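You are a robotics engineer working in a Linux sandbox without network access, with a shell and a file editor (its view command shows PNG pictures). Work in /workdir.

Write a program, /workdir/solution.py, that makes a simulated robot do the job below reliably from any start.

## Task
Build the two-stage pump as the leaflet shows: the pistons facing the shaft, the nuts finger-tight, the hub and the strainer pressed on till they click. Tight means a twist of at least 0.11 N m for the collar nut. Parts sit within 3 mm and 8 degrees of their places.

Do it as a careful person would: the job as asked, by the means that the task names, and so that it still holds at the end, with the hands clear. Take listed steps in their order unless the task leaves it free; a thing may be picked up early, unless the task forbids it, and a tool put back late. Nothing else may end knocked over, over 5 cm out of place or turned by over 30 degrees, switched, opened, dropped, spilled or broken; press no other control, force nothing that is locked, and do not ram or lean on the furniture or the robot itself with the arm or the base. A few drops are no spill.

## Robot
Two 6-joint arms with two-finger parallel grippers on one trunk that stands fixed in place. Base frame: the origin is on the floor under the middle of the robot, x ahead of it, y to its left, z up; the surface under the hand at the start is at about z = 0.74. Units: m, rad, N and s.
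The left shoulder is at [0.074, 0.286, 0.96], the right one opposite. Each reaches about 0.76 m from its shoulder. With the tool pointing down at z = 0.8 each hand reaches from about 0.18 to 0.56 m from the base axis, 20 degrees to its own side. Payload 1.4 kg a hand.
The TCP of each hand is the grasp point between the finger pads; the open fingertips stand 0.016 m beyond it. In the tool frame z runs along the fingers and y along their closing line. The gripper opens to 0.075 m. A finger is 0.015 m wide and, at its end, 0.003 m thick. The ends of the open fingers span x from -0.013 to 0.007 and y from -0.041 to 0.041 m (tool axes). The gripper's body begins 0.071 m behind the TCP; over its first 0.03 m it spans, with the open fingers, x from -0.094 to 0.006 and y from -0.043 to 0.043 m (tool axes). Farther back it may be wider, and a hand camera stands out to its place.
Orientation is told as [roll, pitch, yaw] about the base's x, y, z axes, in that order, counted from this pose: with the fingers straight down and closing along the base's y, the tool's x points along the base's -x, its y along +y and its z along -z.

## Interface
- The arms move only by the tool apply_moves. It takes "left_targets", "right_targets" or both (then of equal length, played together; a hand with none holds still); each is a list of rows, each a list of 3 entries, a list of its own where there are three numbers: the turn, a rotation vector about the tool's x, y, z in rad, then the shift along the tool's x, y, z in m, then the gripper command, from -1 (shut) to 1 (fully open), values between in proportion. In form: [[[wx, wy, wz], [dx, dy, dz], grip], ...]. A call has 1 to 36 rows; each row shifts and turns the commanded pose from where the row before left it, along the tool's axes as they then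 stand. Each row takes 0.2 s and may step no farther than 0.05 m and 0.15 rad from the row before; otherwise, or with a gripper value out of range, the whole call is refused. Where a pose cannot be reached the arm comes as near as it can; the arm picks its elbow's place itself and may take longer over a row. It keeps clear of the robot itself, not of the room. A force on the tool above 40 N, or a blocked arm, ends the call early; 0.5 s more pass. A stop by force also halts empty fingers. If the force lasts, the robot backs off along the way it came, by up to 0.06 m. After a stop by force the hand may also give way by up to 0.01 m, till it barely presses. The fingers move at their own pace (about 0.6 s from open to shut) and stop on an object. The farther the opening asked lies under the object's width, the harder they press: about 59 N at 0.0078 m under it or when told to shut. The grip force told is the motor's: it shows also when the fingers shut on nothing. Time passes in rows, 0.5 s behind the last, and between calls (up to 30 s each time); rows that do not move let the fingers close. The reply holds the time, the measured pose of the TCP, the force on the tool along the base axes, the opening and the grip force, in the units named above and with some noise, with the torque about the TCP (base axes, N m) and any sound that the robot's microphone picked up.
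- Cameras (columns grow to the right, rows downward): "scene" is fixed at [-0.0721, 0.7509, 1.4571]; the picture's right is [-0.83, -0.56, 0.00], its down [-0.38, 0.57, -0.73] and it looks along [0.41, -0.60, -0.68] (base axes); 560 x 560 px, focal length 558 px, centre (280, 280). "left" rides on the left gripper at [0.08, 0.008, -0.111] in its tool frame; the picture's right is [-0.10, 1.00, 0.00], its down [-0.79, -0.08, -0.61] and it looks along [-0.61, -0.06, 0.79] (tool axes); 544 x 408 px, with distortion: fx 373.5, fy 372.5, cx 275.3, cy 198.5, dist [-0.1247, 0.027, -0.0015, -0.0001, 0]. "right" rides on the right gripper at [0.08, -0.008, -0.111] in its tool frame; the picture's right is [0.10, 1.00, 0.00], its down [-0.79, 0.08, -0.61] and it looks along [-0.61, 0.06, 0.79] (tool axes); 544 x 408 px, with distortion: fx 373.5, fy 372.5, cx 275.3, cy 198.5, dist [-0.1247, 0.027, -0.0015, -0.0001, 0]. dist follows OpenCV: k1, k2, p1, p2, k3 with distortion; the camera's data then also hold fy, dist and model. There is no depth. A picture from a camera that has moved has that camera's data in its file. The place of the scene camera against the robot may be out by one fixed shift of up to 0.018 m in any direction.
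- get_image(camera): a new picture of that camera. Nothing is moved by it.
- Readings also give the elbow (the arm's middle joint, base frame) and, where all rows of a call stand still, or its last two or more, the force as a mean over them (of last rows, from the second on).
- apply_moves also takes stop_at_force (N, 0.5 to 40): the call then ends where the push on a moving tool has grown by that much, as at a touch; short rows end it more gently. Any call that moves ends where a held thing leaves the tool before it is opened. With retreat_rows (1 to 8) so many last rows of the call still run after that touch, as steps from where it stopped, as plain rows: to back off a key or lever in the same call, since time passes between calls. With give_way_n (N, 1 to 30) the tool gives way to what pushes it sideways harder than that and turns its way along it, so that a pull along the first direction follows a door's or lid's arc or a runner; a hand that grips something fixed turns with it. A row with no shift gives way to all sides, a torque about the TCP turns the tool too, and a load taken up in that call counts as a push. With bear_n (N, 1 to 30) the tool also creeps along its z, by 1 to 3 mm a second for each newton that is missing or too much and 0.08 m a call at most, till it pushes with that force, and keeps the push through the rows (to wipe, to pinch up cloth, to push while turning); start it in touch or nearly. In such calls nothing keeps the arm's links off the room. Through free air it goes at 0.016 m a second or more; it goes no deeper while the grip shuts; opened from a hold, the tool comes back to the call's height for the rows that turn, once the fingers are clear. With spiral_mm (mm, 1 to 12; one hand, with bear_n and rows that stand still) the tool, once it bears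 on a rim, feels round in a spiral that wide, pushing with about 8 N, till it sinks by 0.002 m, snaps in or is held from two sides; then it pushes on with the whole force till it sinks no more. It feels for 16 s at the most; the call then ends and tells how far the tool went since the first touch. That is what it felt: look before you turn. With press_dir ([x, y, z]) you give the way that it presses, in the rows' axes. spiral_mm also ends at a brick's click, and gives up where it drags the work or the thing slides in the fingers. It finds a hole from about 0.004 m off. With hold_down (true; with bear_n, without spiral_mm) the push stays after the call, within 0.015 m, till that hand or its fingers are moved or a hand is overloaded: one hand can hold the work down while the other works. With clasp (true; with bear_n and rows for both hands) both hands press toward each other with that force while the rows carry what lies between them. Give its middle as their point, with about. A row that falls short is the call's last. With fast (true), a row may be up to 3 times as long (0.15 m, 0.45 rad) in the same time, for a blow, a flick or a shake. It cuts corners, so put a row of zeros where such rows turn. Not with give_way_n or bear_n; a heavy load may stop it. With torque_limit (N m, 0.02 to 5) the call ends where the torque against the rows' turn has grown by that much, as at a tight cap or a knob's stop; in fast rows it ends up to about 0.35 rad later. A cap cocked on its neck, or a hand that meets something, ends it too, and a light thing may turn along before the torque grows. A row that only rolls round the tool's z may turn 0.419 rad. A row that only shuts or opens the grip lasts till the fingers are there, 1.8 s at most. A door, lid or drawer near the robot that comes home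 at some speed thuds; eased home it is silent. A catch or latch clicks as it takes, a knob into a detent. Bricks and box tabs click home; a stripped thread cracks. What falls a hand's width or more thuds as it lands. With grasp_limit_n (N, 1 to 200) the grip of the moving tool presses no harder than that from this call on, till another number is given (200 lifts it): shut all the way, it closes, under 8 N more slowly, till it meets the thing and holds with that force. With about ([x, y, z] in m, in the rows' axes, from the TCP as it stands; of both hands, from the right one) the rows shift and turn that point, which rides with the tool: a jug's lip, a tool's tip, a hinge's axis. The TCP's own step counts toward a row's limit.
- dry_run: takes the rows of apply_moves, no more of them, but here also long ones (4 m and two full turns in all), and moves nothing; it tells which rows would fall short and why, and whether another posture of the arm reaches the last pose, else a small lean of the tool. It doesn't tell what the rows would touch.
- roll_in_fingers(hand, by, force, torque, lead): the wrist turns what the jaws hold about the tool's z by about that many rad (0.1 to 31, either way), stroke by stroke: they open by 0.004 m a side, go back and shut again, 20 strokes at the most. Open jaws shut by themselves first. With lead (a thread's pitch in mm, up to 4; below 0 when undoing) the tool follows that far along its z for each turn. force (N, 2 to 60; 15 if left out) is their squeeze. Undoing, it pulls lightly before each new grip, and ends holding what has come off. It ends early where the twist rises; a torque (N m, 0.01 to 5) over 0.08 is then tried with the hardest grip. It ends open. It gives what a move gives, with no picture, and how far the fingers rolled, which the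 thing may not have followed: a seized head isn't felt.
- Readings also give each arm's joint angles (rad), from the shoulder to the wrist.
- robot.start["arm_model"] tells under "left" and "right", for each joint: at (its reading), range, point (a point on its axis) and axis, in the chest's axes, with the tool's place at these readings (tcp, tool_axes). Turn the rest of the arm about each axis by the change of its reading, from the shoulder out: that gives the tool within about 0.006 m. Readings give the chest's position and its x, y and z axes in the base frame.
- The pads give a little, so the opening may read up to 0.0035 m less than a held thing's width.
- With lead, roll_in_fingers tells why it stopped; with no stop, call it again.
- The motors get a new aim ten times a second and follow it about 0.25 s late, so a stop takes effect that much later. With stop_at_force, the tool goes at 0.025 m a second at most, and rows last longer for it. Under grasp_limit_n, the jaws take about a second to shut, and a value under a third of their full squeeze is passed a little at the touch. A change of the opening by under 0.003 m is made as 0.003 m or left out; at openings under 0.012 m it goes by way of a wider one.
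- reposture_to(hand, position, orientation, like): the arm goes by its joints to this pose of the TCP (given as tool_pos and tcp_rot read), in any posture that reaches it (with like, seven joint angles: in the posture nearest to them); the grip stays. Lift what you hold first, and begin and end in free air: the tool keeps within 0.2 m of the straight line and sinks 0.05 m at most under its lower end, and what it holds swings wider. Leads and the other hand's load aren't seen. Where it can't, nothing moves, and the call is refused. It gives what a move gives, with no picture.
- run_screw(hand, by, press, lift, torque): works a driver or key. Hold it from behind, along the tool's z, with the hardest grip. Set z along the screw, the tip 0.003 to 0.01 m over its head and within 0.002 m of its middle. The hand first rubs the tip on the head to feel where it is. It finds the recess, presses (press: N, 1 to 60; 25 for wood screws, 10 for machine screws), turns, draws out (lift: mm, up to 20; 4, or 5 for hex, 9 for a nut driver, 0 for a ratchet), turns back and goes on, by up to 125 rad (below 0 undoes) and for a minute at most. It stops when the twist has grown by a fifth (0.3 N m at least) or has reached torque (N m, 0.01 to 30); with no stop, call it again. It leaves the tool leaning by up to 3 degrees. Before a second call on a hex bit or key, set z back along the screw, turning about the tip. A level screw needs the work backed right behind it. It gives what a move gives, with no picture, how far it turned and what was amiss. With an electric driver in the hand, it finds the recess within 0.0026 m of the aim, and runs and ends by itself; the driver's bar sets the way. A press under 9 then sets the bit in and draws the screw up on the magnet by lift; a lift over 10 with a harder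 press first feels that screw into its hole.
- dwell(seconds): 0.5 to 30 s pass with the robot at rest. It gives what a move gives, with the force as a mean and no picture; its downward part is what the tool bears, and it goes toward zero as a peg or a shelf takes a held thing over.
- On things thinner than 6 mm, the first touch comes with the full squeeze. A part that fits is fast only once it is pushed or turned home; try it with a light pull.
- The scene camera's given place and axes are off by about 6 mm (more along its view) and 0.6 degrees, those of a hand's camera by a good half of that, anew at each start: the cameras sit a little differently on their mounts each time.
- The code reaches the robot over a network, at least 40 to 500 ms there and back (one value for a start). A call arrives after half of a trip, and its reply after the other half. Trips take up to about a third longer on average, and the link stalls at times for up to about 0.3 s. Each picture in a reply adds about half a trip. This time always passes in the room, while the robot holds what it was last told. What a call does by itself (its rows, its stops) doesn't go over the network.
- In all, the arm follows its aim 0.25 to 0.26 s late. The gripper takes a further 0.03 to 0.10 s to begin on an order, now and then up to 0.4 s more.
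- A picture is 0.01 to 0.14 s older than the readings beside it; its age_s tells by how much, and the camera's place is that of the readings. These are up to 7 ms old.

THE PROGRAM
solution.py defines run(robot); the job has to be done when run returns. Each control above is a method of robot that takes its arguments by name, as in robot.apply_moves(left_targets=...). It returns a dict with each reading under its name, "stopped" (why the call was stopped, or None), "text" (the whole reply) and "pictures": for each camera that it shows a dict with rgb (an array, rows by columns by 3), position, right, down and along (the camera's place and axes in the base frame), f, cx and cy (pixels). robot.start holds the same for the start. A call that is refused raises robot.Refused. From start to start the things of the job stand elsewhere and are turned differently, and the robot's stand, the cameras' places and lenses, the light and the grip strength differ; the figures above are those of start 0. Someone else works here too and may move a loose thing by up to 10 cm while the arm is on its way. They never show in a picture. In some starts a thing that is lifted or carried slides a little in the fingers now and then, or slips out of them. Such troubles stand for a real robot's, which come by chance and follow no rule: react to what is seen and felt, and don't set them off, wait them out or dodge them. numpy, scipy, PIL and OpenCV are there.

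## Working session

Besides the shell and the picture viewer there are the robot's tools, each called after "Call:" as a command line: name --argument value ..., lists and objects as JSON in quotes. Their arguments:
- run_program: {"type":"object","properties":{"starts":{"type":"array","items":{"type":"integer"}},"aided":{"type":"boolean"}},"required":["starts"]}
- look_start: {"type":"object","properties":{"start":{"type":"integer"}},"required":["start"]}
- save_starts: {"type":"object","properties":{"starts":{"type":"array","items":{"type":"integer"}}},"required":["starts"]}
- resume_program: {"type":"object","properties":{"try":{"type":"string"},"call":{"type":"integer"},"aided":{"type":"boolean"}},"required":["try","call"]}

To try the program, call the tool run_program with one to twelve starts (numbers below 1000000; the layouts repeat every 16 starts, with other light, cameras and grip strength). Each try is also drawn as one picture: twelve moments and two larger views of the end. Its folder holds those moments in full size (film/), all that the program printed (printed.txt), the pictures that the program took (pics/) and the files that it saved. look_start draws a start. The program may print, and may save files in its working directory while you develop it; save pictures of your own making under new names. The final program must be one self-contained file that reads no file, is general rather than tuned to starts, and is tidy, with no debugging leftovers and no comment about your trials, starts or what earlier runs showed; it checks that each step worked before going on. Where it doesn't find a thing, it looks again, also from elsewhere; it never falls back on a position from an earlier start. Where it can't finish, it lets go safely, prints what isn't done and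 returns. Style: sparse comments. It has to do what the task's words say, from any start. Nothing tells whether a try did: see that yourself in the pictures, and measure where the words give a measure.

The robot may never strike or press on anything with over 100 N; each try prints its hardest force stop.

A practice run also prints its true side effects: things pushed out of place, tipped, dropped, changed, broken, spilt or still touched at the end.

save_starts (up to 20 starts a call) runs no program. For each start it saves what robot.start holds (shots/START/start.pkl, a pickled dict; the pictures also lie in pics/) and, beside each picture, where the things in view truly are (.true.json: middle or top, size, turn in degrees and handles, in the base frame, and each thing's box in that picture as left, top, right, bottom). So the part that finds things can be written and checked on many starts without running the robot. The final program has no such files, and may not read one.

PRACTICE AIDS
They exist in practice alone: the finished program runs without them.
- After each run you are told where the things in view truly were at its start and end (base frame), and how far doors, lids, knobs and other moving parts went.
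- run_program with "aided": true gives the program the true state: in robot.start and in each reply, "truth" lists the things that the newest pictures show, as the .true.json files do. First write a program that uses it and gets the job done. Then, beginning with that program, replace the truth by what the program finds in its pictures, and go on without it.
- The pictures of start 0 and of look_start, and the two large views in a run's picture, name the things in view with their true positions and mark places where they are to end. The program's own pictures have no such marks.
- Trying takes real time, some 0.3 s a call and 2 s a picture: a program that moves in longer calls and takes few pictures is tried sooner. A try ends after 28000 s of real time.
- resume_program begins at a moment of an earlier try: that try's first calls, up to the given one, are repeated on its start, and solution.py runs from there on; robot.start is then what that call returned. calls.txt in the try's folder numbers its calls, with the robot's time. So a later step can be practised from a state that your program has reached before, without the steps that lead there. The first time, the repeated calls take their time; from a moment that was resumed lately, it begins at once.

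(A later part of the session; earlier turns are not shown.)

```bash
cd /workdir; cat src/75_handle*
```

```text
# ---------------------------------------------------------------- taking, setting down and fitting one part

def squash(tool, middle, share):
    """How rubber gives way between the fingers."""
    about = frame(middle, tool[:3, :3])
    return about @ np.diag([1 + share / 2, 1 - share, 1, 1]) @ inv(about)


class Handler:
    def __init__(self, survey, planner):
        self.survey, self.planner, self.scene, self.arms = survey, planner, survey.scene, survey.arms

    def see_part(self, arm, view, part, spread):
        """Fits a resting part; what it seems to be off in height is put down to the arm."""
        others = self.survey.nearby(arm, view, [part])
        fit = refit(view, part.kind, part.pose, others, spread)
        note("  part", fit.quality, fit.weakest, fit.count, fit.state * 1e3)  #dbg
        show(view, "part", [(view, part.kind.shape, fit.move @ part.pose, others)])  #dbg
        if fit.quality < 0.33 - glare(part.kind, not part.upright) / 2 or fit.count < 40:
            return False
        upright, part.pose = part.upright, fit.move @ part.pose
        if part.kind is PLATE:
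            spin_plate(view, part, others)
        if upright:
            part.pose = shifted(part.pose, -Z * fit.state[2])
            arm.offset = frame(-Z * fit.state[2]) @ arm.offset
        return True

    def see_held(self, arm, view, loose=False, needed=True):
        """Fits the part in the fingers, where it may have slid."""
        part, kind, pose = arm.load, arm.load.kind, view.tool @ arm.hold
        axis = pose[:3, 2]
        across = unit(np.cross(view.tool[:3, 1], axis))
        about = frame(carry(view.tool, Z * 0.01), np.c_[across, np.cross(axis, across), axis])
        others, spin, fits = self.survey.nearby(arm, view, [part]), 2 if kind.period else 0, []
        for share in (0, 0.04, 0.08) if kind is SPIDER else (0,):
            sights = [(view, kind.shape, squash(view.tool, carry(pose, kind.shape.middle), share) @ pose, others)]
            fits.append((Fit(sights, about, sizes((1.2, 0.4, 1.2), (0.3, 0.8, spin)), (5, 3, 2)), sights))
        note("  squash", [pair[0].quality for pair in fits]) if kind is SPIDER else 0  #dbg
        fit, sights = max(fits, key=lambda pair: pair[0].quality)
        sigma = sizes((3, 2, 3), (15, 5, 8)) if loose else sizes((3, 0.5, 4), (0.5, 6, 2 * spin))
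        wide = best_fit(sights, about, sigma, (10, 6, 3, 2), scatter(sigma, 24 if loose or fit.quality < 0.4 else 4))
        note("  held", fit.quality, fit.count, fit.state * 1e3, "wide", wide.quality, wide.state * 1e3)  #dbg
        if wide.quality > fit.quality + 0.04:
            fit = wide
        part.pose = fit.move @ pose
        if kind is PLATE:
            part.pose = Fit([(view, PLATE_HOLES, part.pose, others + [(PLATE_BOSS, part.pose)])], part.pose,
                            sizes(0, (0, 0, 2)), (5, 3, 2)).move @ part.pose
        show(view, "held", [(view, kind.shape, part.pose, others)])  #dbg
        if fit.quality > 0.25:
            arm.hold = inv(view.tool) @ part.pose
        elif needed:
            raise Trouble(f"the {kind.name} isn't seen in the hand")
        return fit.quality > 0.25

    def see_fitted(self, arm, view, part):
        """Follows a fitted part, which may lean and turn in its play."""
        kind, others = part.kind, self.survey.nearby(arm, view, [part])
        if kind is SHAFT and not self.scene.fitted(ECCENTRIC):
            poses = [part.pose @ flat(yaw=k * kind.period) for k in range(10)]
            scores = 0.6 * part.spins + spin_scores(view, kind.shape, poses, others)
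            note("  throw", scores - scores.max())  #dbg
            part.pose, part.spins = poses[scores.argmax()], np.roll(scores, -scores.argmax())
        sigma = sizes(0.3, (0.7, 0.7, 4 if kind.period else 0))
        starts = [sizes(0, (0, 0, turn)) for turn in ((0, 9, -9, 18) if kind in (IDLER, HUB) else (0,))]
        if kind is NUT:
            sigma = sizes((0.3, 0.3, 4), (0, 0, 20))
            starts = [sizes((0, 0, drop), (0, 0, turn)) for drop in (0, -2.5) for turn in (0, 20, -20)]
        fit = best_fit([(view, kind.shape, part.pose, others)], part.pose, sigma, (6, 3, 2), starts)
        note("  fitted", kind.name, fit.quality, fit.count, fit.state * 1e3, untwist(inv(self.scene.pump) @ fit.move @ part.pose) * 1e3)  #dbg
        show(view, "fitted", [(view, kind.shape, fit.move @ part.pose, others)])  #dbg
        if kind is NUT and fit.quality < 0.5 and self.askew(view, part, others, fit.quality):
            return False
        if fit.quality > 0.3:
            part.pose = fit.move @ part.pose
        return fit.quality > 0.3

    def askew(self, view, nut, others, square):
        """Tells whether a nut only hangs on its stud's tip, and then counts it as loose again."""
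        tip = frame(np.r_[nut.pose[:2, 3], self.scene.on_pump(z=95)[2, 3]])
        pose = flat(*tip[:2, 3], tip[2, 3] - 2.5 * MM)
        starts = [untwist(frame(rotation=rot(np.r_[polar(tilt * DEG, way), 0]) @ rot(Z * spin * DEG)))
                  for tilt in (9, 26) for way in turns(45) for spin in (-15, 15)]
        fit = best_fit([(view, NUT.shape, pose, others)], tip, sizes(1.5, (25, 25, 30)), (8, 5, 3, 2), starts)
        middle = carry(inv(pose) @ fit.move @ pose, NUT.shape.middle)
        note("  askew", fit.quality, middle * 1e3, tilt_of(fit.move @ pose) / DEG)  #dbg
        if fit.quality > max(square + 0.12, 0.42) and norm(middle[:2]) > 1.6 * MM:
            nut.pose, nut.fitted = fit.move @ pose, False
            self.scene.sort_out()
        return not nut.fitted

    def approach(self, plan):
        """Looks at the part from above; tells whether the plan still holds."""
        arm, part, scene = plan.arm, plan.part, self.scene
        relief, pose, opening = scene.relief(), part.pose @ plan.grasp.pose, plan.grasp.opening + 0.03
        self.survey.make_way(arm, relief)
        least = max(relief.rise(pose[None], hand_cloud(min(opening, SPAN)), MARGIN)[0], 0) + HEADROOM
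        above = [shifted(pose, Z * height) for height in np.linspace(max(least + 0.007, 0.045), least, 5)]
        arm.travel(above[np.argmax(np.minimum(arm.chain.solve(above)[1], -0.02))], relief, opening)
        view = arm.look()
        self.survey.locate(arm, view)
        seen = take_stock(view, scene, close=True)
        show(view, "stock", [(view, *other.solid, ()) for other in scene.loose()])  #dbg
        note("  seen", [other.kind.name for other in seen], gaps((part.pose @ plan.grasp.pose)[None], pose[None])[0] * 1e3)  #dbg
        if part not in scene.parts or part not in seen and not self.see_part(arm, view, part, 5):
            part.belief *= part in seen
            scene.sort_out()
            self.survey.search(part.kind, part.middle)
            return False
        cost = pose_costs(arm, part.kind, part.pose[None], [plan.grasp], scene.relief([part]))[0, 0]
        moved = gaps((part.pose @ plan.grasp.pose)[None], pose[None])[0]
        return cost < plan.cost + 0.8 and norm(moved[:3]) < 0.02 and norm(moved[3:]) < 0.25

    def hover(self, arm, part, grasp):
        """Brings the fingertips just over the part and looks at it closely; gives the pose of the grasp."""
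        pose = part.pose @ grasp.pose
        arm.failures.append(pose)
        height = max(self.scene.relief().rise(pose[None], hand_cloud(grasp.opening), 8)[0], 0) + 5 * MM
        arm.grip = grip_for(grasp.opening)
        arm.nudge(shifted(pose, Z * height))
        for _ in range(2):
            view = arm.look()
            shown = view.clear(carry(part.pose, part.kind.crown), self.survey.nearby(arm, view, [part])).mean()
            if shown > 0.3 and not self.see_part(arm, view, part, 2.5):
                raise Trouble(f"the {part.kind.name} isn't where it was")
            pose = part.pose @ grasp.pose
            far = norm(arm.gap(pose)[:2]) > 4 * MM
            arm.settle(shifted(pose, Z * height), MM, 3)
            if not far:
                break
        return pose

    def grab(self, arm, part, grasp):
        pose = self.hover(arm, part, grasp)
        if arm.sink(pose) > 2.5 * MM:
            raise Trouble(f"the fingers meet something by the {part.kind.name}")
        hold, squeeze = inv(arm.pose) @ part.pose, 6 if part.kind is SPIDER else 200
        hold[1, 3] = inv(grasp.pose)[1, 3]
        tips_over = grasp.skew and abs((grasp.slant @ hold)[1, 3]) < 6 * MM
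        arm.shut(min(squeeze, 8) if tips_over else squeeze)
        note("  closed", arm.opening * 1e3, grasp.width * 1e3, grasp.skew * 1e3, untwist(inv(arm.pose) @ part.pose @ grasp.pose) * 1e3, arm.force)  #dbg
        if not -6 * MM < arm.opening - grasp.width < grasp.skew + (3 if part.upright else 5.5) * MM or arm.opening < 1.5 * MM:
            arm.open(grasp.opening)
            raise Trouble(f"the fingers miss the {part.kind.name}")
        arm.take(part, hold, grasp)
        arm.shift(Z * 0.012)
        if arm.squeeze < squeeze:
            arm.shut(squeeze)
            note("  squeezed", arm.opening * 1e3)  #dbg
        arm.check_load()
        if grasp.skew and arm.opening < grasp.width + grasp.skew / 2 - MM:
            arm.hold = grasp.slant @ hold
        self.see_held(arm, arm.look(), loose=grasp.price > 0.9)
        arm.failures.pop()

    def drag(self, arm, part, hook, way):
        arm.sink(shifted(self.hover(arm, part, hook), Z * 4 * MM), MM)
        arm.press(3, 0.008)
        start = arm.pose
        arm.press(2, way=way)
        note("  dragged", way * 1e3, (arm.pose - start)[:3, 3] * 1e3, (start - part.pose @ hook.pose)[:3, 3] * 1e3, arm.force, sounds(arm))  #dbg
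        part.pose, part.range = shifted(part.pose, (arm.pose - start)[:3, 3] * [1, 1, 0]), 0.3
        self.scene.sort_out()
        arm.relax()
        self.withdraw(arm, part)

    @staticmethod
    def withdraw(arm, part):
        rise = Relief([carry(part.pose, part.kind.skin)]).rise(arm.pose[None], arm.cloud(), 8)[0]
        arm.rise(max(rise, 0) + 8 * MM)

    def release(self, arm):
        part = arm.load
        arm.relax()
        part.pose = arm.pose @ arm.hold
        arm.open(arm.passing)
        arm.load = None
        self.withdraw(arm, part)

    def set_down(self, arm, goal):
        part, relief = arm.load, self.scene.relief([arm.load])
        arm.travel(shifted(goal, Z * 0.015) @ inv(arm.hold), relief)
        seen = self.see_held(arm, arm.look(), needed=False)
        arm.settle(shifted(goal, Z * 0.008) @ inv(arm.hold), 2 * MM)
        arm.press(4, 0.014)
        arm.check_load()
        note("  down", self.height(arm, goal) * 1e3)  #dbg
        self.release(arm)
        part.pose = shifted(goal, (part.pose[:3, 3] - goal[:3, 3]) * [1, 1, 0])
        part.belief, part.range, part.spins = 5.0, 0.3, 0.0
        self.scene.sort_out()
        if not (seen and part.upright):
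            self.doubt(part)

    def doubt(self, part):
        """Notes that a part may have rolled on since it was let go."""
        part.belief = 0.9
        self.scene.astray.add(part.kind)
        self.scene.sort_out()

    def let_go(self, arm):
        """Lowers what the arm holds onto whatever is under it."""
        part = arm.load
        for _ in range(2):
            arm.press(4, 0.08)
        self.release(arm)
        self.doubt(part)

    def put_aside(self, arm, seat=None):
        """Sets down what the arm holds, upright if it can."""
        part, planner = arm.load, self.planner
        plan = seat and seat.kind is part.kind and planner.place(arm, *planner.stages(part, seat))
        plan = plan or planner.place(arm, *planner.stands(part))
        plan = plan or planner.place(arm, *planner.stands(part, tilt_of(arm.pose @ arm.hold)))
        if plan:
            self.set_down(arm, plan.goal)
        else:
            self.let_go(arm)

    def fetch(self, seat, parts=None):
        """Ends with a part held so that it can go to the seat. Given parts are only stood where that is easy."""
        for _ in range(10):
            if not self.scene.loose(seat.kind):
                self.survey.search(seat.kind, self.scene.pump[:3, 3])
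            loose = self.scene.loose(seat.kind)
            in_the_way = [part for part in loose if self.scene.by_pump(part, 0.07)]
            if not (plan := self.planner.choose(seat, parts or in_the_way or loose, not parts)):
                self.survey.review((parts or in_the_way or loose)[0])
                raise Trouble(f"no way is found to take the {seat.kind.name}")
            arm, part, way = plan.arm, plan.part, (plan.goal - plan.part.pose)[:3, 3]
            note(part.kind.name, arm.side, plan.cost, plan.final, "tool", (part.pose @ plan.grasp.pose)[2, :2] / -DEG, part.middle, plan.grasp.width * 1e3)  #dbg
            if not self.approach(plan):
                if parts and part not in self.scene.parts:
                    return None
                continue
            if not plan.grasp.width:
                self.drag(arm, part, plan.grasp, way)
                continue
            self.grab(arm, part, plan.grasp)
            direct = plan.final and self.planner.place(arm, seat.goals, leeway=seat.leeway)
            if direct:
                return direct
            planned = not plan.final and self.planner.place(arm, plan.goal[None])
            if planned and planned.cost < plan.cost:
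                self.set_down(arm, plan.goal)
            else:
                self.put_aside(arm, seat)
            if parts and part in parts and part.upright:
                return None
        raise Trouble(f"the {seat.kind.name} can't be taken")

    @staticmethod
    def height(arm, goal):
        return (arm.pose @ arm.hold)[2, 3] - goal[2, 3] + max(arm.force[2], 0) / RIGIDITY

    def sight(self, arm, seat):
        """Sees pump, held part and seat anew; gives the goal."""
        arm.check_load()
        view = arm.look()
        self.survey.locate(arm, view)
        self.see_held(arm, view)
        if seat.anchor:
            before = seat.anchor.pose
            self.see_fitted(arm, view, seat.anchor)
            seat.follow(seat.anchor.pose @ inv(before))
        return seat.nearest(arm.load.pose)

    def align(self, arm, seat, height, within):
        """Brings the held part over its seat, by what the camera sees of both."""
        for _ in range(3):
            goal = self.sight(arm, seat)
            gap = gaps(shifted(goal, Z * height)[None], (arm.pose @ arm.hold)[None])[0]
            note("  align", gap * 1e3)  #dbg
            if norm(gap[:2]) < within and norm(gap[3:]) < 25 * within:
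                break
            arm.settle(shifted(goal, Z * height) @ inv(arm.hold), 0.7 * within, 4)
            if norm(gap[:2]) < 2 * within and norm(gap[3:]) < 50 * within:
                break
        return goal

    def lower(self, arm, goal, short):
        """Presses lightly for as long as the part sinks; tells whether it has come near enough to the goal."""
        before = np.inf
        while before - 1.5 * MM > (height := self.height(arm, goal)) > short + 2.5 * MM:
            before = height
            arm.press(6, height)
            arm.check_load()
            note("  press", self.height(arm, goal) * 1e3, gaps(goal[None], (arm.pose @ arm.hold)[None])[0] * 1e3, arm.force, sounds(arm))  #dbg
        return height <= short + 2.5 * MM

    def insert(self, arm, seat, goal):
        """Lowers the held part till it bears on its seat; gives the goal."""
        part, relief = arm.load, self.scene.relief([arm.load])
        height = max(relief.rise(goal[None], part.kind.cloud, 4)[0], seat.mouth) + 7 * MM
        arm.travel(shifted(goal, Z * height) @ inv(arm.hold), relief)
        goal, height = self.align(arm, seat, height, 1.2 * MM), seat.mouth + 3 * MM
        arm.sink(shifted(goal, Z * height) @ inv(arm.hold))
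        for attempt in range(4):
            height = max(height, self.height(arm, goal))
            goal = self.align(arm, seat, height, 0.5 * MM)
            if self.lower(arm, goal, seat.short):
                return goal
            arm.press(8, spiral_mm=2 + attempt)
            note("  spiral", self.height(arm, goal) * 1e3, arm.force, sounds(arm))  #dbg
            if self.lower(arm, goal, seat.short):
                return goal
            height = self.height(arm, goal) + 3 * MM
            arm.relax()
            arm.shift(Z * 4 * MM)
        raise Trouble(f"the {part.kind.name} doesn't go into its place")

    def push(self, part, width, force):
        """Pushes a fitted part home with the fingertips `width` apart; gives the arm that did."""
        top, others = part.kind.height / MM, self.scene.relief([part])
        grasps = [grasp for pitch in PITCHES for grasp in Grip(width, top, top + 8, slack=0).grasps(turns(15), pitch * DEG)]
        poses, plans = part.pose @ poses_of(grasps), []
        for arm in self.arms:
            cost = pose_costs(arm, part.kind, part.pose[None], grasps, others)[0] + 0.3 * norm(gaps(poses, arm.pose[None]))
            plans.append(Plan(cost.min(), arm, part, grasps[cost.argmin()], poses[cost.argmin()]))
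        if not (plan := cheapest(plans)):
            raise Failure(f"no hand has room to push the {part.kind.name} home")
        arm, relief, above = plan.arm, self.scene.relief(), shifted(plan.goal, Z * 0.012)
        self.survey.make_way(arm, relief)
        arm.travel(above, relief, width * MM)
        self.survey.locate(arm, arm.look())
        arm.settle(above, MM, 3)
        arm.press(force, 0.012)
        height = max(arm.force[2], 0) / RIGIDITY - arm.gap(plan.goal)[2]
        note("  pushed", height * 1e3, arm.force, sounds(arm))  #dbg
        arm.relax()
        arm.rise(0.015)
        if height > 2.5 * MM:
            raise Trouble(f"the {part.kind.name} isn't home")
        return arm

    def inspect(self, part, arm):
        """Looks at a fitted part, from elsewhere if need be; tells whether it has stayed in its place."""
        survey, relief = self.survey, self.scene.relief()
        rise = max(relief.rise(arm.aim[None], hand_cloud(SPAN), 6)[0] + 5 * MM, 0)
        arm.travel(shifted(arm.aim, Z * rise), relief, SPAN)
        for yaw in (None, 0, 50, -50):
            if view := arm.look() if yaw is None else survey.peek(arm, part.middle, yaw, 0.91):
                survey.locate(arm, view)
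                if self.see_fitted(arm, view, part) or not part.fitted:
                    return part.fitted
        self.scene.lose(part)
        survey.search(part.kind, part.middle)
        return False

    def recover(self):
        """Frees the hands after a mishap."""
        for arm in self.arms:
            part = arm.load
            if part and arm.holding:
                self.put_aside(arm)
            elif part:
                arm.load, part.pose = None, arm.pose @ arm.hold
                self.scene.lose(part)
                arm.rise(0.05)
                self.survey.search(part.kind, part.middle)
            rise = self.scene.relief().rise(arm.pose[None], arm.cloud(), MARGIN)[0]
            if rise > 0:
                arm.rise(rise + HEADROOM)
```

```bash
cd /workdir; cat src/77_nuts* src/80_job*
```

```text
# ---------------------------------------------------------------- running a nut down its stud

THREAD, TIGHT, NOTCH = 1.25 * MM, 0.22, 15 * DEG
STROKES = [NUT.grips[0].grasps([30 * DEG], pitch * DEG)[0] for pitch in PITCHES + [-12]]


class Spanner:
    """Turns a nut with the fingers, in strokes about the stud. Angles count clockwise from a stroke's beginning."""

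    def __init__(self, handler, nut, level):
        self.handler, self.nut, self.level = handler, nut, level
        others, options = handler.scene.relief([nut]), []
        places = np.array([nut.pose @ flat(yaw=-k * NOTCH) for k in range(24)])
        for arm in handler.arms:
            cost = pose_costs(arm, NUT, places, STROKES, others)
            for notches, price in ((12, 0.0), (8, 0.3), (4, 1.2)):
                worst = np.max([np.roll(cost, -k, 0) for k in range(notches + 1)], 0) + price
                options.append((worst.min(), arm, notches, *np.unravel_index(worst.argmin(), worst.shape)))
        cost, self.arm, notches, first, grasp = min(options, key=lambda option: option[0])
        if cost == np.inf:
            raise Failure("no hand has room to turn the nut")
        self.sweep, self.grasp, self.yaw = notches * NOTCH, STROKES[grasp], yaw_of(places[first])
        self.angle, self.bias = -first % 4 * NOTCH, np.zeros(3)
        note("spanner", self.arm.side, cost, notches * 15, "pitch", self.grasp.pose[2, 0] / -DEG)  #dbg

    @property
    def height(self):
        return self.nut.pose[2, 3] - self.level

    def tool(self, angle, sunk=0.0):
        x, y, z = self.nut.pose[:3, 3]
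        return flat(x, y, max(z - sunk, self.level), self.yaw - angle) @ self.grasp.pose

    def see(self):
        view = self.arm.look()
        self.handler.survey.locate(self.arm, view)
        if not self.handler.see_fitted(self.arm, view, self.nut):
            raise Trouble("the nut isn't seen on its thread")

    def reach(self):
        arm, relief = self.arm, self.handler.scene.relief()
        self.handler.survey.make_way(arm, relief)
        arm.travel(shifted(self.tool(self.angle), Z * 0.017), relief, self.grasp.opening)
        self.see()
        arm.settle(shifted(self.tool(self.angle), Z * 0.014), MM, 3)
        if arm.sink(self.tool(self.angle), MM) > 3 * MM:
            raise Trouble("the fingers meet something by the nut")
        self.bias = (arm.aim[:3, 3] - arm.pose[:3, 3]) / 2

    def arc(self, start, end, step, sunk=0.0):
        count = int(abs(end - start) / step) + 1
        return [shifted(self.tool(angle, sunk), self.bias) for angle in np.linspace(start, end, count + 1)[1:]]

    def spin(self, turn):
        """Quick strokes, each with a light push, while the nut is still well above its seat."""
        aims, grips = [self.arm.aim], []
        for stroke in range(max(int(turn / self.sweep), 1)):
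            sunk = THREAD * (stroke + 1) * self.sweep / math.tau
            fore, back = self.arc(self.angle, self.sweep, 0.425, sunk + 0.5 * MM), self.arc(self.sweep, 0, 0.425, sunk)
            aims += aims[-1:] + fore + 2 * fore[-1:] + back
            grips += [-1] * (len(fore) + 2) + [grip_for(self.grasp.opening)] * (len(back) + 1)
            self.angle = 0.0
        if not self.arm.move(aims[1:], grips, fast=True):
            raise Trouble("the nut doesn't run freely")
        self.bias += self.arm.gap(self.tool(0, sunk))[:3] / 2

    def pull(self):
        """A slow stroke; tells how far it went before the twist stopped it."""
        arm, start = self.arm, self.angle
        fore = [arm.aim] + self.arc(start, self.sweep, 0.14)
        arm.move(fore, [-1] * len(fore), torque_limit=TIGHT)
        self.angle = self.sweep / 2 + yaw_of(self.tool(self.sweep / 2) @ inv(arm.pose))
        note("  pull", start / DEG, self.angle / DEG, arm.opening * 1e3, np.array(arm.reply[arm.side + "_wrist_torque"]), arm.force, arm.reply["stopped"], sounds(arm))  #dbg
        return self.angle - start if "torque" in (arm.reply["stopped"] or "") else np.inf

    def regrip(self):
        start, self.angle = self.angle, wrap(self.angle, 60 * DEG)
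        back = [self.arm.aim] + self.arc(start, self.angle, 0.425)
        self.arm.move(back, [grip_for(self.grasp.opening)] * len(back), fast=True)
        self.bias += self.arm.gap(self.tool(self.angle))[:3] / 2

    def finish(self):
        """Slow strokes till the twist stops two in a row, the second one at once."""
        before = np.inf
        for _ in range(int(3 * math.tau / self.sweep) + 4):
            went = self.pull()
            if before < np.inf and went < 12 * DEG:
                return True
            before = went
            if self.angle > self.sweep - 20 * DEG:
                self.regrip()
        return False

    def tighten(self):
        self.reach()
        for _ in range(8):
            if self.height < 2.4 * MM:
                break
            self.spin(min((self.height - 1.6 * MM) / THREAD, 2) * math.tau)
            self.see()
            note("  spun", self.height * 1e3, self.bias * 1e3, self.arm.reply["time_s"])  #dbg
        tight = self.finish()
        self.arm.open(self.grasp.opening)
        self.see()
        self.arm.shift(Z * 0.017)
        note("  tight", tight, self.height * 1e3)  #dbg
        if not tight or self.height > 3 * MM:
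            raise Trouble("the nut isn't tight on the carrier")
# ---------------------------------------------------------------- the leaflet's steps

STEPS = [IDLER, SHAFT, PLATE, ECCENTRIC, PISTON, PISTON, PISTON, CARRIER, NUT, NUT, NUT,
         BEARING, SPACER, HUB, STRAINER, SPIDER]
SNAPPING = (HUB, STRAINER)
PUSHES = {BEARING: (22, 12), SPIDER: (8, 14), HUB: (22, 30), STRAINER: (12, 30)}  # fingertips' span (mm), force (N)


class Job:
    def __init__(self, robot):
        self.arms = [Arm(robot, side) for side in ("left", "right")]
        self.scene = Scene()
        self.survey = Survey(self.arms, self.scene)
        self.planner = Planner(self.arms, self.scene)
        self.handler = Handler(self.survey, self.planner)
        self.done, self.placed, self.considered, self.mishaps = 0, None, [], (Trouble, robot.Refused)

    def persist(self, action, *arguments):
        """Runs an action, and again after each mishap."""
        for _ in range(6):
            try:
                self.handler.recover()
                return action(*arguments)
            except self.mishaps as trouble:
                print(f"Trying again: {trouble}.")
                note("TROUBLE", trouble)  #dbg
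                reason = trouble
        raise Failure(reason)

    def seat(self, kind):
        on, fitted = self.scene.on_pump, self.scene.fitted
        if kind is IDLER:
            return Seat(kind, [on(0, -30, 21, yaw) for yaw in turns(30)], 15)
        if kind is SHAFT:
            mesh = 18 * DEG - yaw_of(inv(self.scene.pump) @ fitted(IDLER)[0].pose)
            return Seat(kind, [on(0, 0, 21, mesh + yaw) for yaw in turns(36)], 15, anchor=fitted(IDLER)[0])
        if kind is PLATE:
            return Seat(kind, [on(0, 0, 45.8)], 49.4)
        shaft = (fitted(SHAFT) + [Part(SHAFT, on(z=21))])[0]
        if kind is ECCENTRIC:
            return Seat(kind, [shaft.pose @ flat(1.5 * MM, 0, 42.6 * MM, yaw) for yaw in turns(36)], 13, anchor=shaft)
        if kind is PISTON:
            angle = STUDS[::-1][len(fitted(kind))]
            return Seat(kind, [on(*polar(STUD_RING, angle), 52.8, angle)], 42.4, 0.3)
        if kind is CARRIER:
            return Seat(kind, [on(0, 0, 78.7, yaw) for yaw in turns(120)], 17)
        if kind is NUT:
            angle = STUDS[::-1][len(fitted(kind))]
            return Seat(kind, [on(*polar(STUD_RING, angle), 86, yaw) for yaw in turns(15)], 9, 6)
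        if kind is STRAINER:
            return Seat(kind, [on(-88, 0, 32.6, yaw) for yaw in turns(15)], 13, 6)
        if kind is SPIDER:
            hub = (fitted(HUB) + [Part(HUB, on(z=107))])[0]
            return Seat(kind, [hub.pose @ flat(0, 0, 13 * MM, yaw) for yaw in turns(60)], 12, 5, 5, hub)
        level, *travel = {BEARING: (65.3, 22.6, 7, 9), SPACER: (76.2, 11.5), HUB: (86, 14, 6)}[kind]
        return Seat(kind, [shaft.pose @ flat(0, 0, level * MM, yaw) for yaw in turns(15)], *travel, anchor=shaft)

    def gather(self):
        """Fetches the parts that the growing pump would shut in; each is considered once."""
        while parts := [part for part in self.scene.loose() if part not in self.considered]:
            self.considered.append(parts[0])
            with contextlib.suppress(Failure):
                self.persist(self.bring_near, parts[0])

    def bring_near(self, part):
        if part in self.scene.loose() and self.planner.shut_in(part):
            note("GATHER", part.kind.name)  #dbg
            self.handler.fetch(self.seat(part.kind), [part])

    def start_thread(self, arm, goal):
        """Turns the nut, still pressed on its stud, as far as the hand easily goes; gives its pose."""
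        steps = [-Z * k * NOTCH for k in range(1, 9)]
        cost = pose_costs(arm, NUT, np.array([turned(arm.pose @ arm.hold, step) for step in steps]),
                          [Grasp(inv(arm.hold), 0.013, 0.021)], self.scene.relief([arm.load]))[:, 0]
        aims = [turned(arm.aim, step, goal[:3, 3]) for step, able in zip(steps, np.cumprod(cost < 6)) if able]
        if aims:
            arm.move(aims, torque_limit=TIGHT)
        pose = flat(*goal[:2, 3], goal[2, 3] + self.handler.height(arm, goal), yaw_of(arm.pose @ arm.hold))
        if not arm.tug():
            arm.shift(Z * 0.012)
            self.handler.see_held(arm, arm.look(), needed=False)
            raise Trouble("the nut hasn't taken the thread")
        return pose

    def install(self, kind):
        """Puts a part in its place; gives it and the arm that did."""
        handler, seat = self.handler, self.seat(kind)
        plan = handler.fetch(seat)
        arm, part = plan.arm, plan.part
        arm.heard = ""
        goal = handler.insert(arm, seat, plan.goal)
        if kind is NUT:
            goal = self.start_thread(arm, goal)
        for force in (28, 30, 30) if kind in SNAPPING else () if kind is NUT else (10,):
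            arm.press(force, 0.01 * (kind in SNAPPING))
            note("  home", handler.height(arm, goal) * 1e3, arm.force, sounds(arm))  #dbg
            if arm.clicked:
                break
        handler.release(arm)
        part.pose, part.fitted = goal, True
        self.scene.astray.clear()
        self.scene.sort_out()
        return part, arm

    def step(self, kind):
        """Fits one part; after a mishap it goes on from where things stand."""
        handler = self.handler
        if not (self.placed and self.placed[0].fitted and handler.inspect(*self.placed)):
            self.placed = self.install(kind)
        part, arm = self.placed
        if kind is NUT:
            Spanner(handler, part, self.scene.on_pump(z=86)[2, 3]).tighten()
        else:
            if kind in PUSHES and not (kind in SNAPPING and arm.clicked):
                arm = handler.push(part, *PUSHES[kind])
            if not handler.inspect(part, arm):
                raise Trouble(f"the {kind.name} isn't in its place")
        self.done, self.placed = self.done + 1, None

    def build(self):
        self.survey.calibrate()
        self.survey.find_parts()
        for kind in STEPS:
            self.gather()
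            self.persist(self.step, kind)

    def clear_off(self):
        """Lets go of everything and takes both hands away from the work."""
        for arm in self.arms:
            for way in (self.handler.put_aside, self.handler.let_go):
                if arm.load and arm.holding:
                    with contextlib.suppress(*self.mishaps):
                        way(arm)
            arm.load = None
        for arm in self.arms:
            for relief in [self.survey.cover()] + ([self.scene.relief()] if self.scene.parts else []):
                with contextlib.suppress(*self.mishaps):
                    self.survey.park(arm, relief)


def run(robot):
    job = Job(robot)
    job = dbg_start(job)  #dbg
    try:
        job.build()
        print("The pump is built.")
    except (Failure, Trouble, robot.Refused) as reason:
        print(f"Stopped: {reason}. Not done: {', '.join(kind.name for kind in STEPS[job.done:])}.")
    finally:
        job.clear_off()
```

```bash
cd /workdir; cat mk; cat dev/ed.py dev/vv.py dev/rs.py; cat dev/dbg.py
```

```text
#!/bin/bash
# ./mk [dbg DRIVER] [-r RUN:TAG]   or   ./mk final
cd /workdir; python - "$@" <<'P'
import glob,sys,re,symtable,builtins,pickle
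a=sys.argv[1:]; res=None
if '-r' in a:
    i=a.index('-r'); run,tag=a[i+1].split(':'); del a[i:i+2]
    d=glob.glob('/workdir/runs/%s*'%(run if '_' in run else '%03d_'%int(run)))[0]; res=f'{d}/state_{tag}.pkl'
    print(d.split('/')[-1],[l for l in open(d+'/log.txt') if 'STATE %s '%tag in l])
stop=99
if '-s' in a:
    i=a.index('-s'); stop=int(a[i+1]); del a[i:i+2]
final=a==['final']
parts=[open(f).read().strip('\n') for f in sorted(glob.glob('src/*.py'))+([] if final else ['dev/%s.py'%x for x in a])]
s='\n\n\n'.join(parts)+'\n'
s=''.join(l for l in s.splitlines(True) if not l.rstrip().endswith('#dbg')) if final else s+'RESUME=%r\nSTOP=%r\n'%(res,stop)
t=symtable.symtable(s,'s','exec'); g={x.get_name() for x in t.get_symbols() if x.is_assigned() or x.is_imported()}|set(dir(builtins))|({'CALLS'} if not final else set())
def walk(t):
    for x in t.get_symbols():
        if x.is_global() and x.get_name() not in g and not x.is_declared_global() and x.get_name()!='JOB': print('UNDEFINED',t.get_name(),x.get_name())
    for c in t.get_children(): walk(c)
walk(t); open('solution.py','w').write(s); print(s.count('\n'),'lines')
P
import os
def path(f):
    f=f if f.endswith('.py') else f+'.py'
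    return '/workdir/src/'+f if not f.startswith(('dev','/')) else os.path.join('/workdir',f)
def sub(f,a,b):
    f=path(f); s=open(f).read()
    if s.count(a)!=1: print('SKIPPED',f,s.count(a),a[:90]); return
    open(f,'w').write(s.replace(a,b))
def span(f,a,b,new):
    f=path(f); s=open(f).read()
    if s.count(a)!=1: print('SKIPPED',f,s.count(a),a[:90]); return
    i=s.index(a); j=s.index(b,i) if b else len(s); open(f,'w').write(s[:i]+new+s[j:])
import sys; sys.path.insert(0,'/workdir/dev')
from dl import *
# usage: vv.py RUN[_start] name-substrings... [-r radius] [-n cols] [-s scale] [-c] (clean too)
a=sys.argv[1:]; opt={'-r':0,'-n':3,'-s':0}
clean='-c' in a; a=[x for x in a if x!='-c']
for k in opt:
    if k in a: i=a.index(k); opt[k]=float(a[i+1]); del a[i:i+2]
d=sorted(glob.glob('/workdir/runs/%s*'%(a[0] if '_' in a[0] else '%03d_'%int(a[0]))))[0]
fs=[f for p in a[1:] for f in sorted(glob.glob(d+'/v/*')) if (('%04d_'%int(p.split(':')[0]) in f.split('/')[-1][:5] and p.partition(':')[2] in f) if p[0].isdigit() else p in f.split('/')[-1])]
ims=[]
for f in fs:
    v=pickle.load(open(f,'rb')); px=np.vstack(v['px']+[np.zeros((0,2))])
    if opt['-r']:
        r=opt['-r']; s=opt['-s'] or 210/r; c=(px.min(0)+px.max(0))/2 if len(px) else np.array([272,150]); im=crop(v['rgb'],c,r,s); q=(c+r-px)*s
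    else:
        s=opt['-s'] or 1; im=cv2.resize(v['rgb'][:300],None,fx=s,fy=s,interpolation=cv2.INTER_CUBIC)[::-1,::-1].copy(); q=np.array(im.shape[1::-1])-1-((px+.5)*s-.5)
    if clean: ims.append(im.copy())
    for u in np.round(q).astype(int):
        if 0<=u[0]<im.shape[1] and 0<=u[1]<im.shape[0]: im[u[1]:u[1]+1+(s>2.5),u[0]:u[0]+1+(s>2.5)]=(255,255,0)
    cv2.putText(im,f.split('/')[-1][:-4],(3,12),0,.4,(255,80,255),1); ims.append(im)
mont(ims,int(opt['-n']),'/workdir/tmp/v.png'); print(len(ims))
import sys,glob,re
for d in sorted(x for p in sys.argv[1:] for x in glob.glob('/workdir/runs/%s*'%p)):
    L=open(d+'/log.txt').read().split('\n'); print('==',d.split('/')[-1],[l for l in L if 'STATE' in l][-1:])
    for l in L:
        if re.search('TROUBLE|SEARCH|GATHER|missing|squeezed|spiral',l) or (' tool [' in l and (' False ' in l or float(re.search(r'(left|right) ([\d.]+)',l).group(2))>3.5)): print(l[:150])
import os, pickle, time, io, sys
np.set_printoptions(precision=2,suppress=True,linewidth=220)
class Rec:
    def __init__(s,robot,n=0): s.robot=robot; s.start=robot.start; s.n=n; s.Refused=robot.Refused; s.last=robot.start; s.seen=None; s.cpu=time.process_time(); globals().update(CALLS=open('mycalls.txt','w'),LOG=open('log.txt','w'))
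    def __getattr__(s,name):
        f=getattr(s.robot,name)
        def call(**kw):
            t0=time.time(); c0=time.process_time(); r=f(**kw); s.n+=1
            rows=kw.get('left_targets') or kw.get('right_targets') or []; side='left' if 'left_targets' in kw else 'right'
            extra=[l[:200] for l in r.get('text','').split('\n') if not l.startswith(('time','left_','right_','chest','left joints','right joints','stops so far'))] if name!='get_image' else ''
            CALLS.write(f"{s.n} {name} {side if rows else ''} rows {len(rows)} {({k:v for k,v in kw.items() if 'targets' not in k})} cpu {c0-s.cpu:.2f} wall {time.time()-t0:.2f} sim {r.get('time_s',0)-s.last['time_s'] if 'time_s' in r else 0:.1f} | {r.get(side+'_tool_pos')} {r.get(side+'_wrist_force')} {r.get(side+'_wrist_torque')} op {r.get(side+'_opening')} | {r.get('stopped') or ''} {extra or ''}\n"); CALLS.flush(); s.cpu=time.process_time()
            if 'time_s' in r: s.last=r
            if 'truth' in r and r['truth']: s.seen=r['truth']
            return r
        return call
REC=LOG=None; T0=time.time(); SHOWN=[0]
def fmt(a):
    if isinstance(a,(float,np.floating)): return '%.3g'%a
    if isinstance(a,np.ndarray): return '['+' '.join(('%.1f' if np.abs(a).max()>1.5 else '%.3f')%v for v in a.ravel())+']'
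    if isinstance(a,list): return ' '.join(fmt(v) for v in a)
    return str(a)
def note(*a): print(f'{REC.n if REC else 0:4d}',*[fmt(v) for v in a],flush=True,file=LOG)
def sounds(arm):
    return [l[:160] for l in arm.reply['text'].split('\n') if not l.startswith(('time','left_','right_','chest','left joints','right joints','stopped in','stops so'))]
def show(view,tag,sights):
    if REC is None: return
    os.makedirs('v',exist_ok=True); SHOWN[0]+=1
    px=[view.edges(*s[1:])[2] for s in sights]
    pickle.dump(dict(rgb=view.rgb,px=px,tag=tag,n=REC.n,pose=view.pose,tool=view.tool,side=view.arm.side,opening=view.opening,mount=view.arm.mount,
       truth=getattr(REC,'seen',None),solids=[(name_of(s[1]),s[2]) for s in sights],others=[(name_of(o[0]),o[1]) for o in sights[0][3]],
       cam=dict(focal=view.focal,centre=view.centre,dist=view.dist),pump=JOB.scene.pump),open(f'v/{REC.n:04d}_{SHOWN[0]:04d}_{tag}.pkl','wb'))
def named():
    d={'HOUSING':HOUSING}
    for k in KINDS: d['K:'+k.name]=k; d['S:'+k.name]=k.shape
    for n,v in globals().items():
        if isinstance(v,Shape): d[n]=v
    return d
def name_of(o): return next((n for n,v in named().items() if v is o),'?')
def save_state(job,tag):
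    keep=job.mishaps; job.mishaps=None
    try: save_state_(job,tag)
    finally: job.mishaps=keep
def save_state_(job,tag):
    ids={id(v):n for n,v in named().items()}; ids[id(REC)]='REC'
    for n,v in globals().items():
        if isinstance(v,type) and v.__module__==Job.__module__: ids[id(v)]='C:'+n
    class P(pickle.Pickler):
        def persistent_id(s,o): return ids.get(id(o))
        def reducer_override(s,o):
            if id(type(o)) in ids: return (object.__new__,(type(o),),{k:({} if k=='_grown' else None if k in('_slopes','_tints') else v) for k,v in o.__dict__.items()})
            return NotImplemented
    P(open(f'state_{tag}.pkl','wb')).dump((REC.n,job)); note('STATE',tag,'real %.0f s'%(time.time()-T0),'sim',REC.last['time_s'])
def load_state(path):
    d=named(); d['REC']=REC
    class U(pickle.Unpickler):
        def persistent_load(s,n): return globals()[n[2:]] if n.startswith('C:') else d[n]
    REC.n,job=U(open(path,'rb')).load(); return job
def truth_parts(T):
    out=[]
    for t in T:
        k=[k for k in KINDS if k.name==t['name']][0]; yaw=(t['yaw']+(90 if k in(PLATE,CARRIER) else 0))*DEG
        R=rot(Z*yaw) if t['tilt']<45 else rot(Z*(yaw+math.pi/2))@rot(Y*t['tilt']*DEG)
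        out.append(Part(k,frame(np.array(t['centre'])-R@k.shape.middle,R)))
        if t['tilt']<45: out[-1].pose[2,3]=t['foot_top_z'][0]
    return out

def dbg_lead(arm):
    if REC: CALLS.write('      lead %s\n'%fmt(gaps(arm.command[None],arm.reading[None])[0]*1e3))

def dbg_start(job):
    global REC,JOB
    REC=Rec(job.arms[0].robot)
    if RESUME:
        job=load_state(RESUME); job.done=getattr(job,'done',len(job.scene.fitted()))
        for a in job.arms: a.__dict__.setdefault('heard',''); a.__dict__.setdefault('failures',[])
        job.scene.ground=Scene().ground; job.scene.__dict__.setdefault('astray',set()); job.placed=None; job.__dict__.setdefault('considered',[]); job.mishaps=(Trouble,REC.Refused)
    for a in job.arms: a.robot=REC
    JOB=job; return job

def dbg_build(self):
    if self.scene.pump is None:
        self.survey.calibrate(); save_state(self,"cal")
    if self.survey.views:
        self.survey.find_parts()
        note([(p.kind.name, round(float(p.belief), 1)) for p in self.scene.parts]); save_state(self,"survey")
    for kind in STEPS[self.done:STOP]:
        self.gather()
        self.persist(self.step,kind); save_state(self,str(self.done))
Job.build=dbg_build
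```

```bash
cd /workdir; sed -n 600,770p runs/034_start21/log.txt | cut -c1-190
```

```text
(no output)
```

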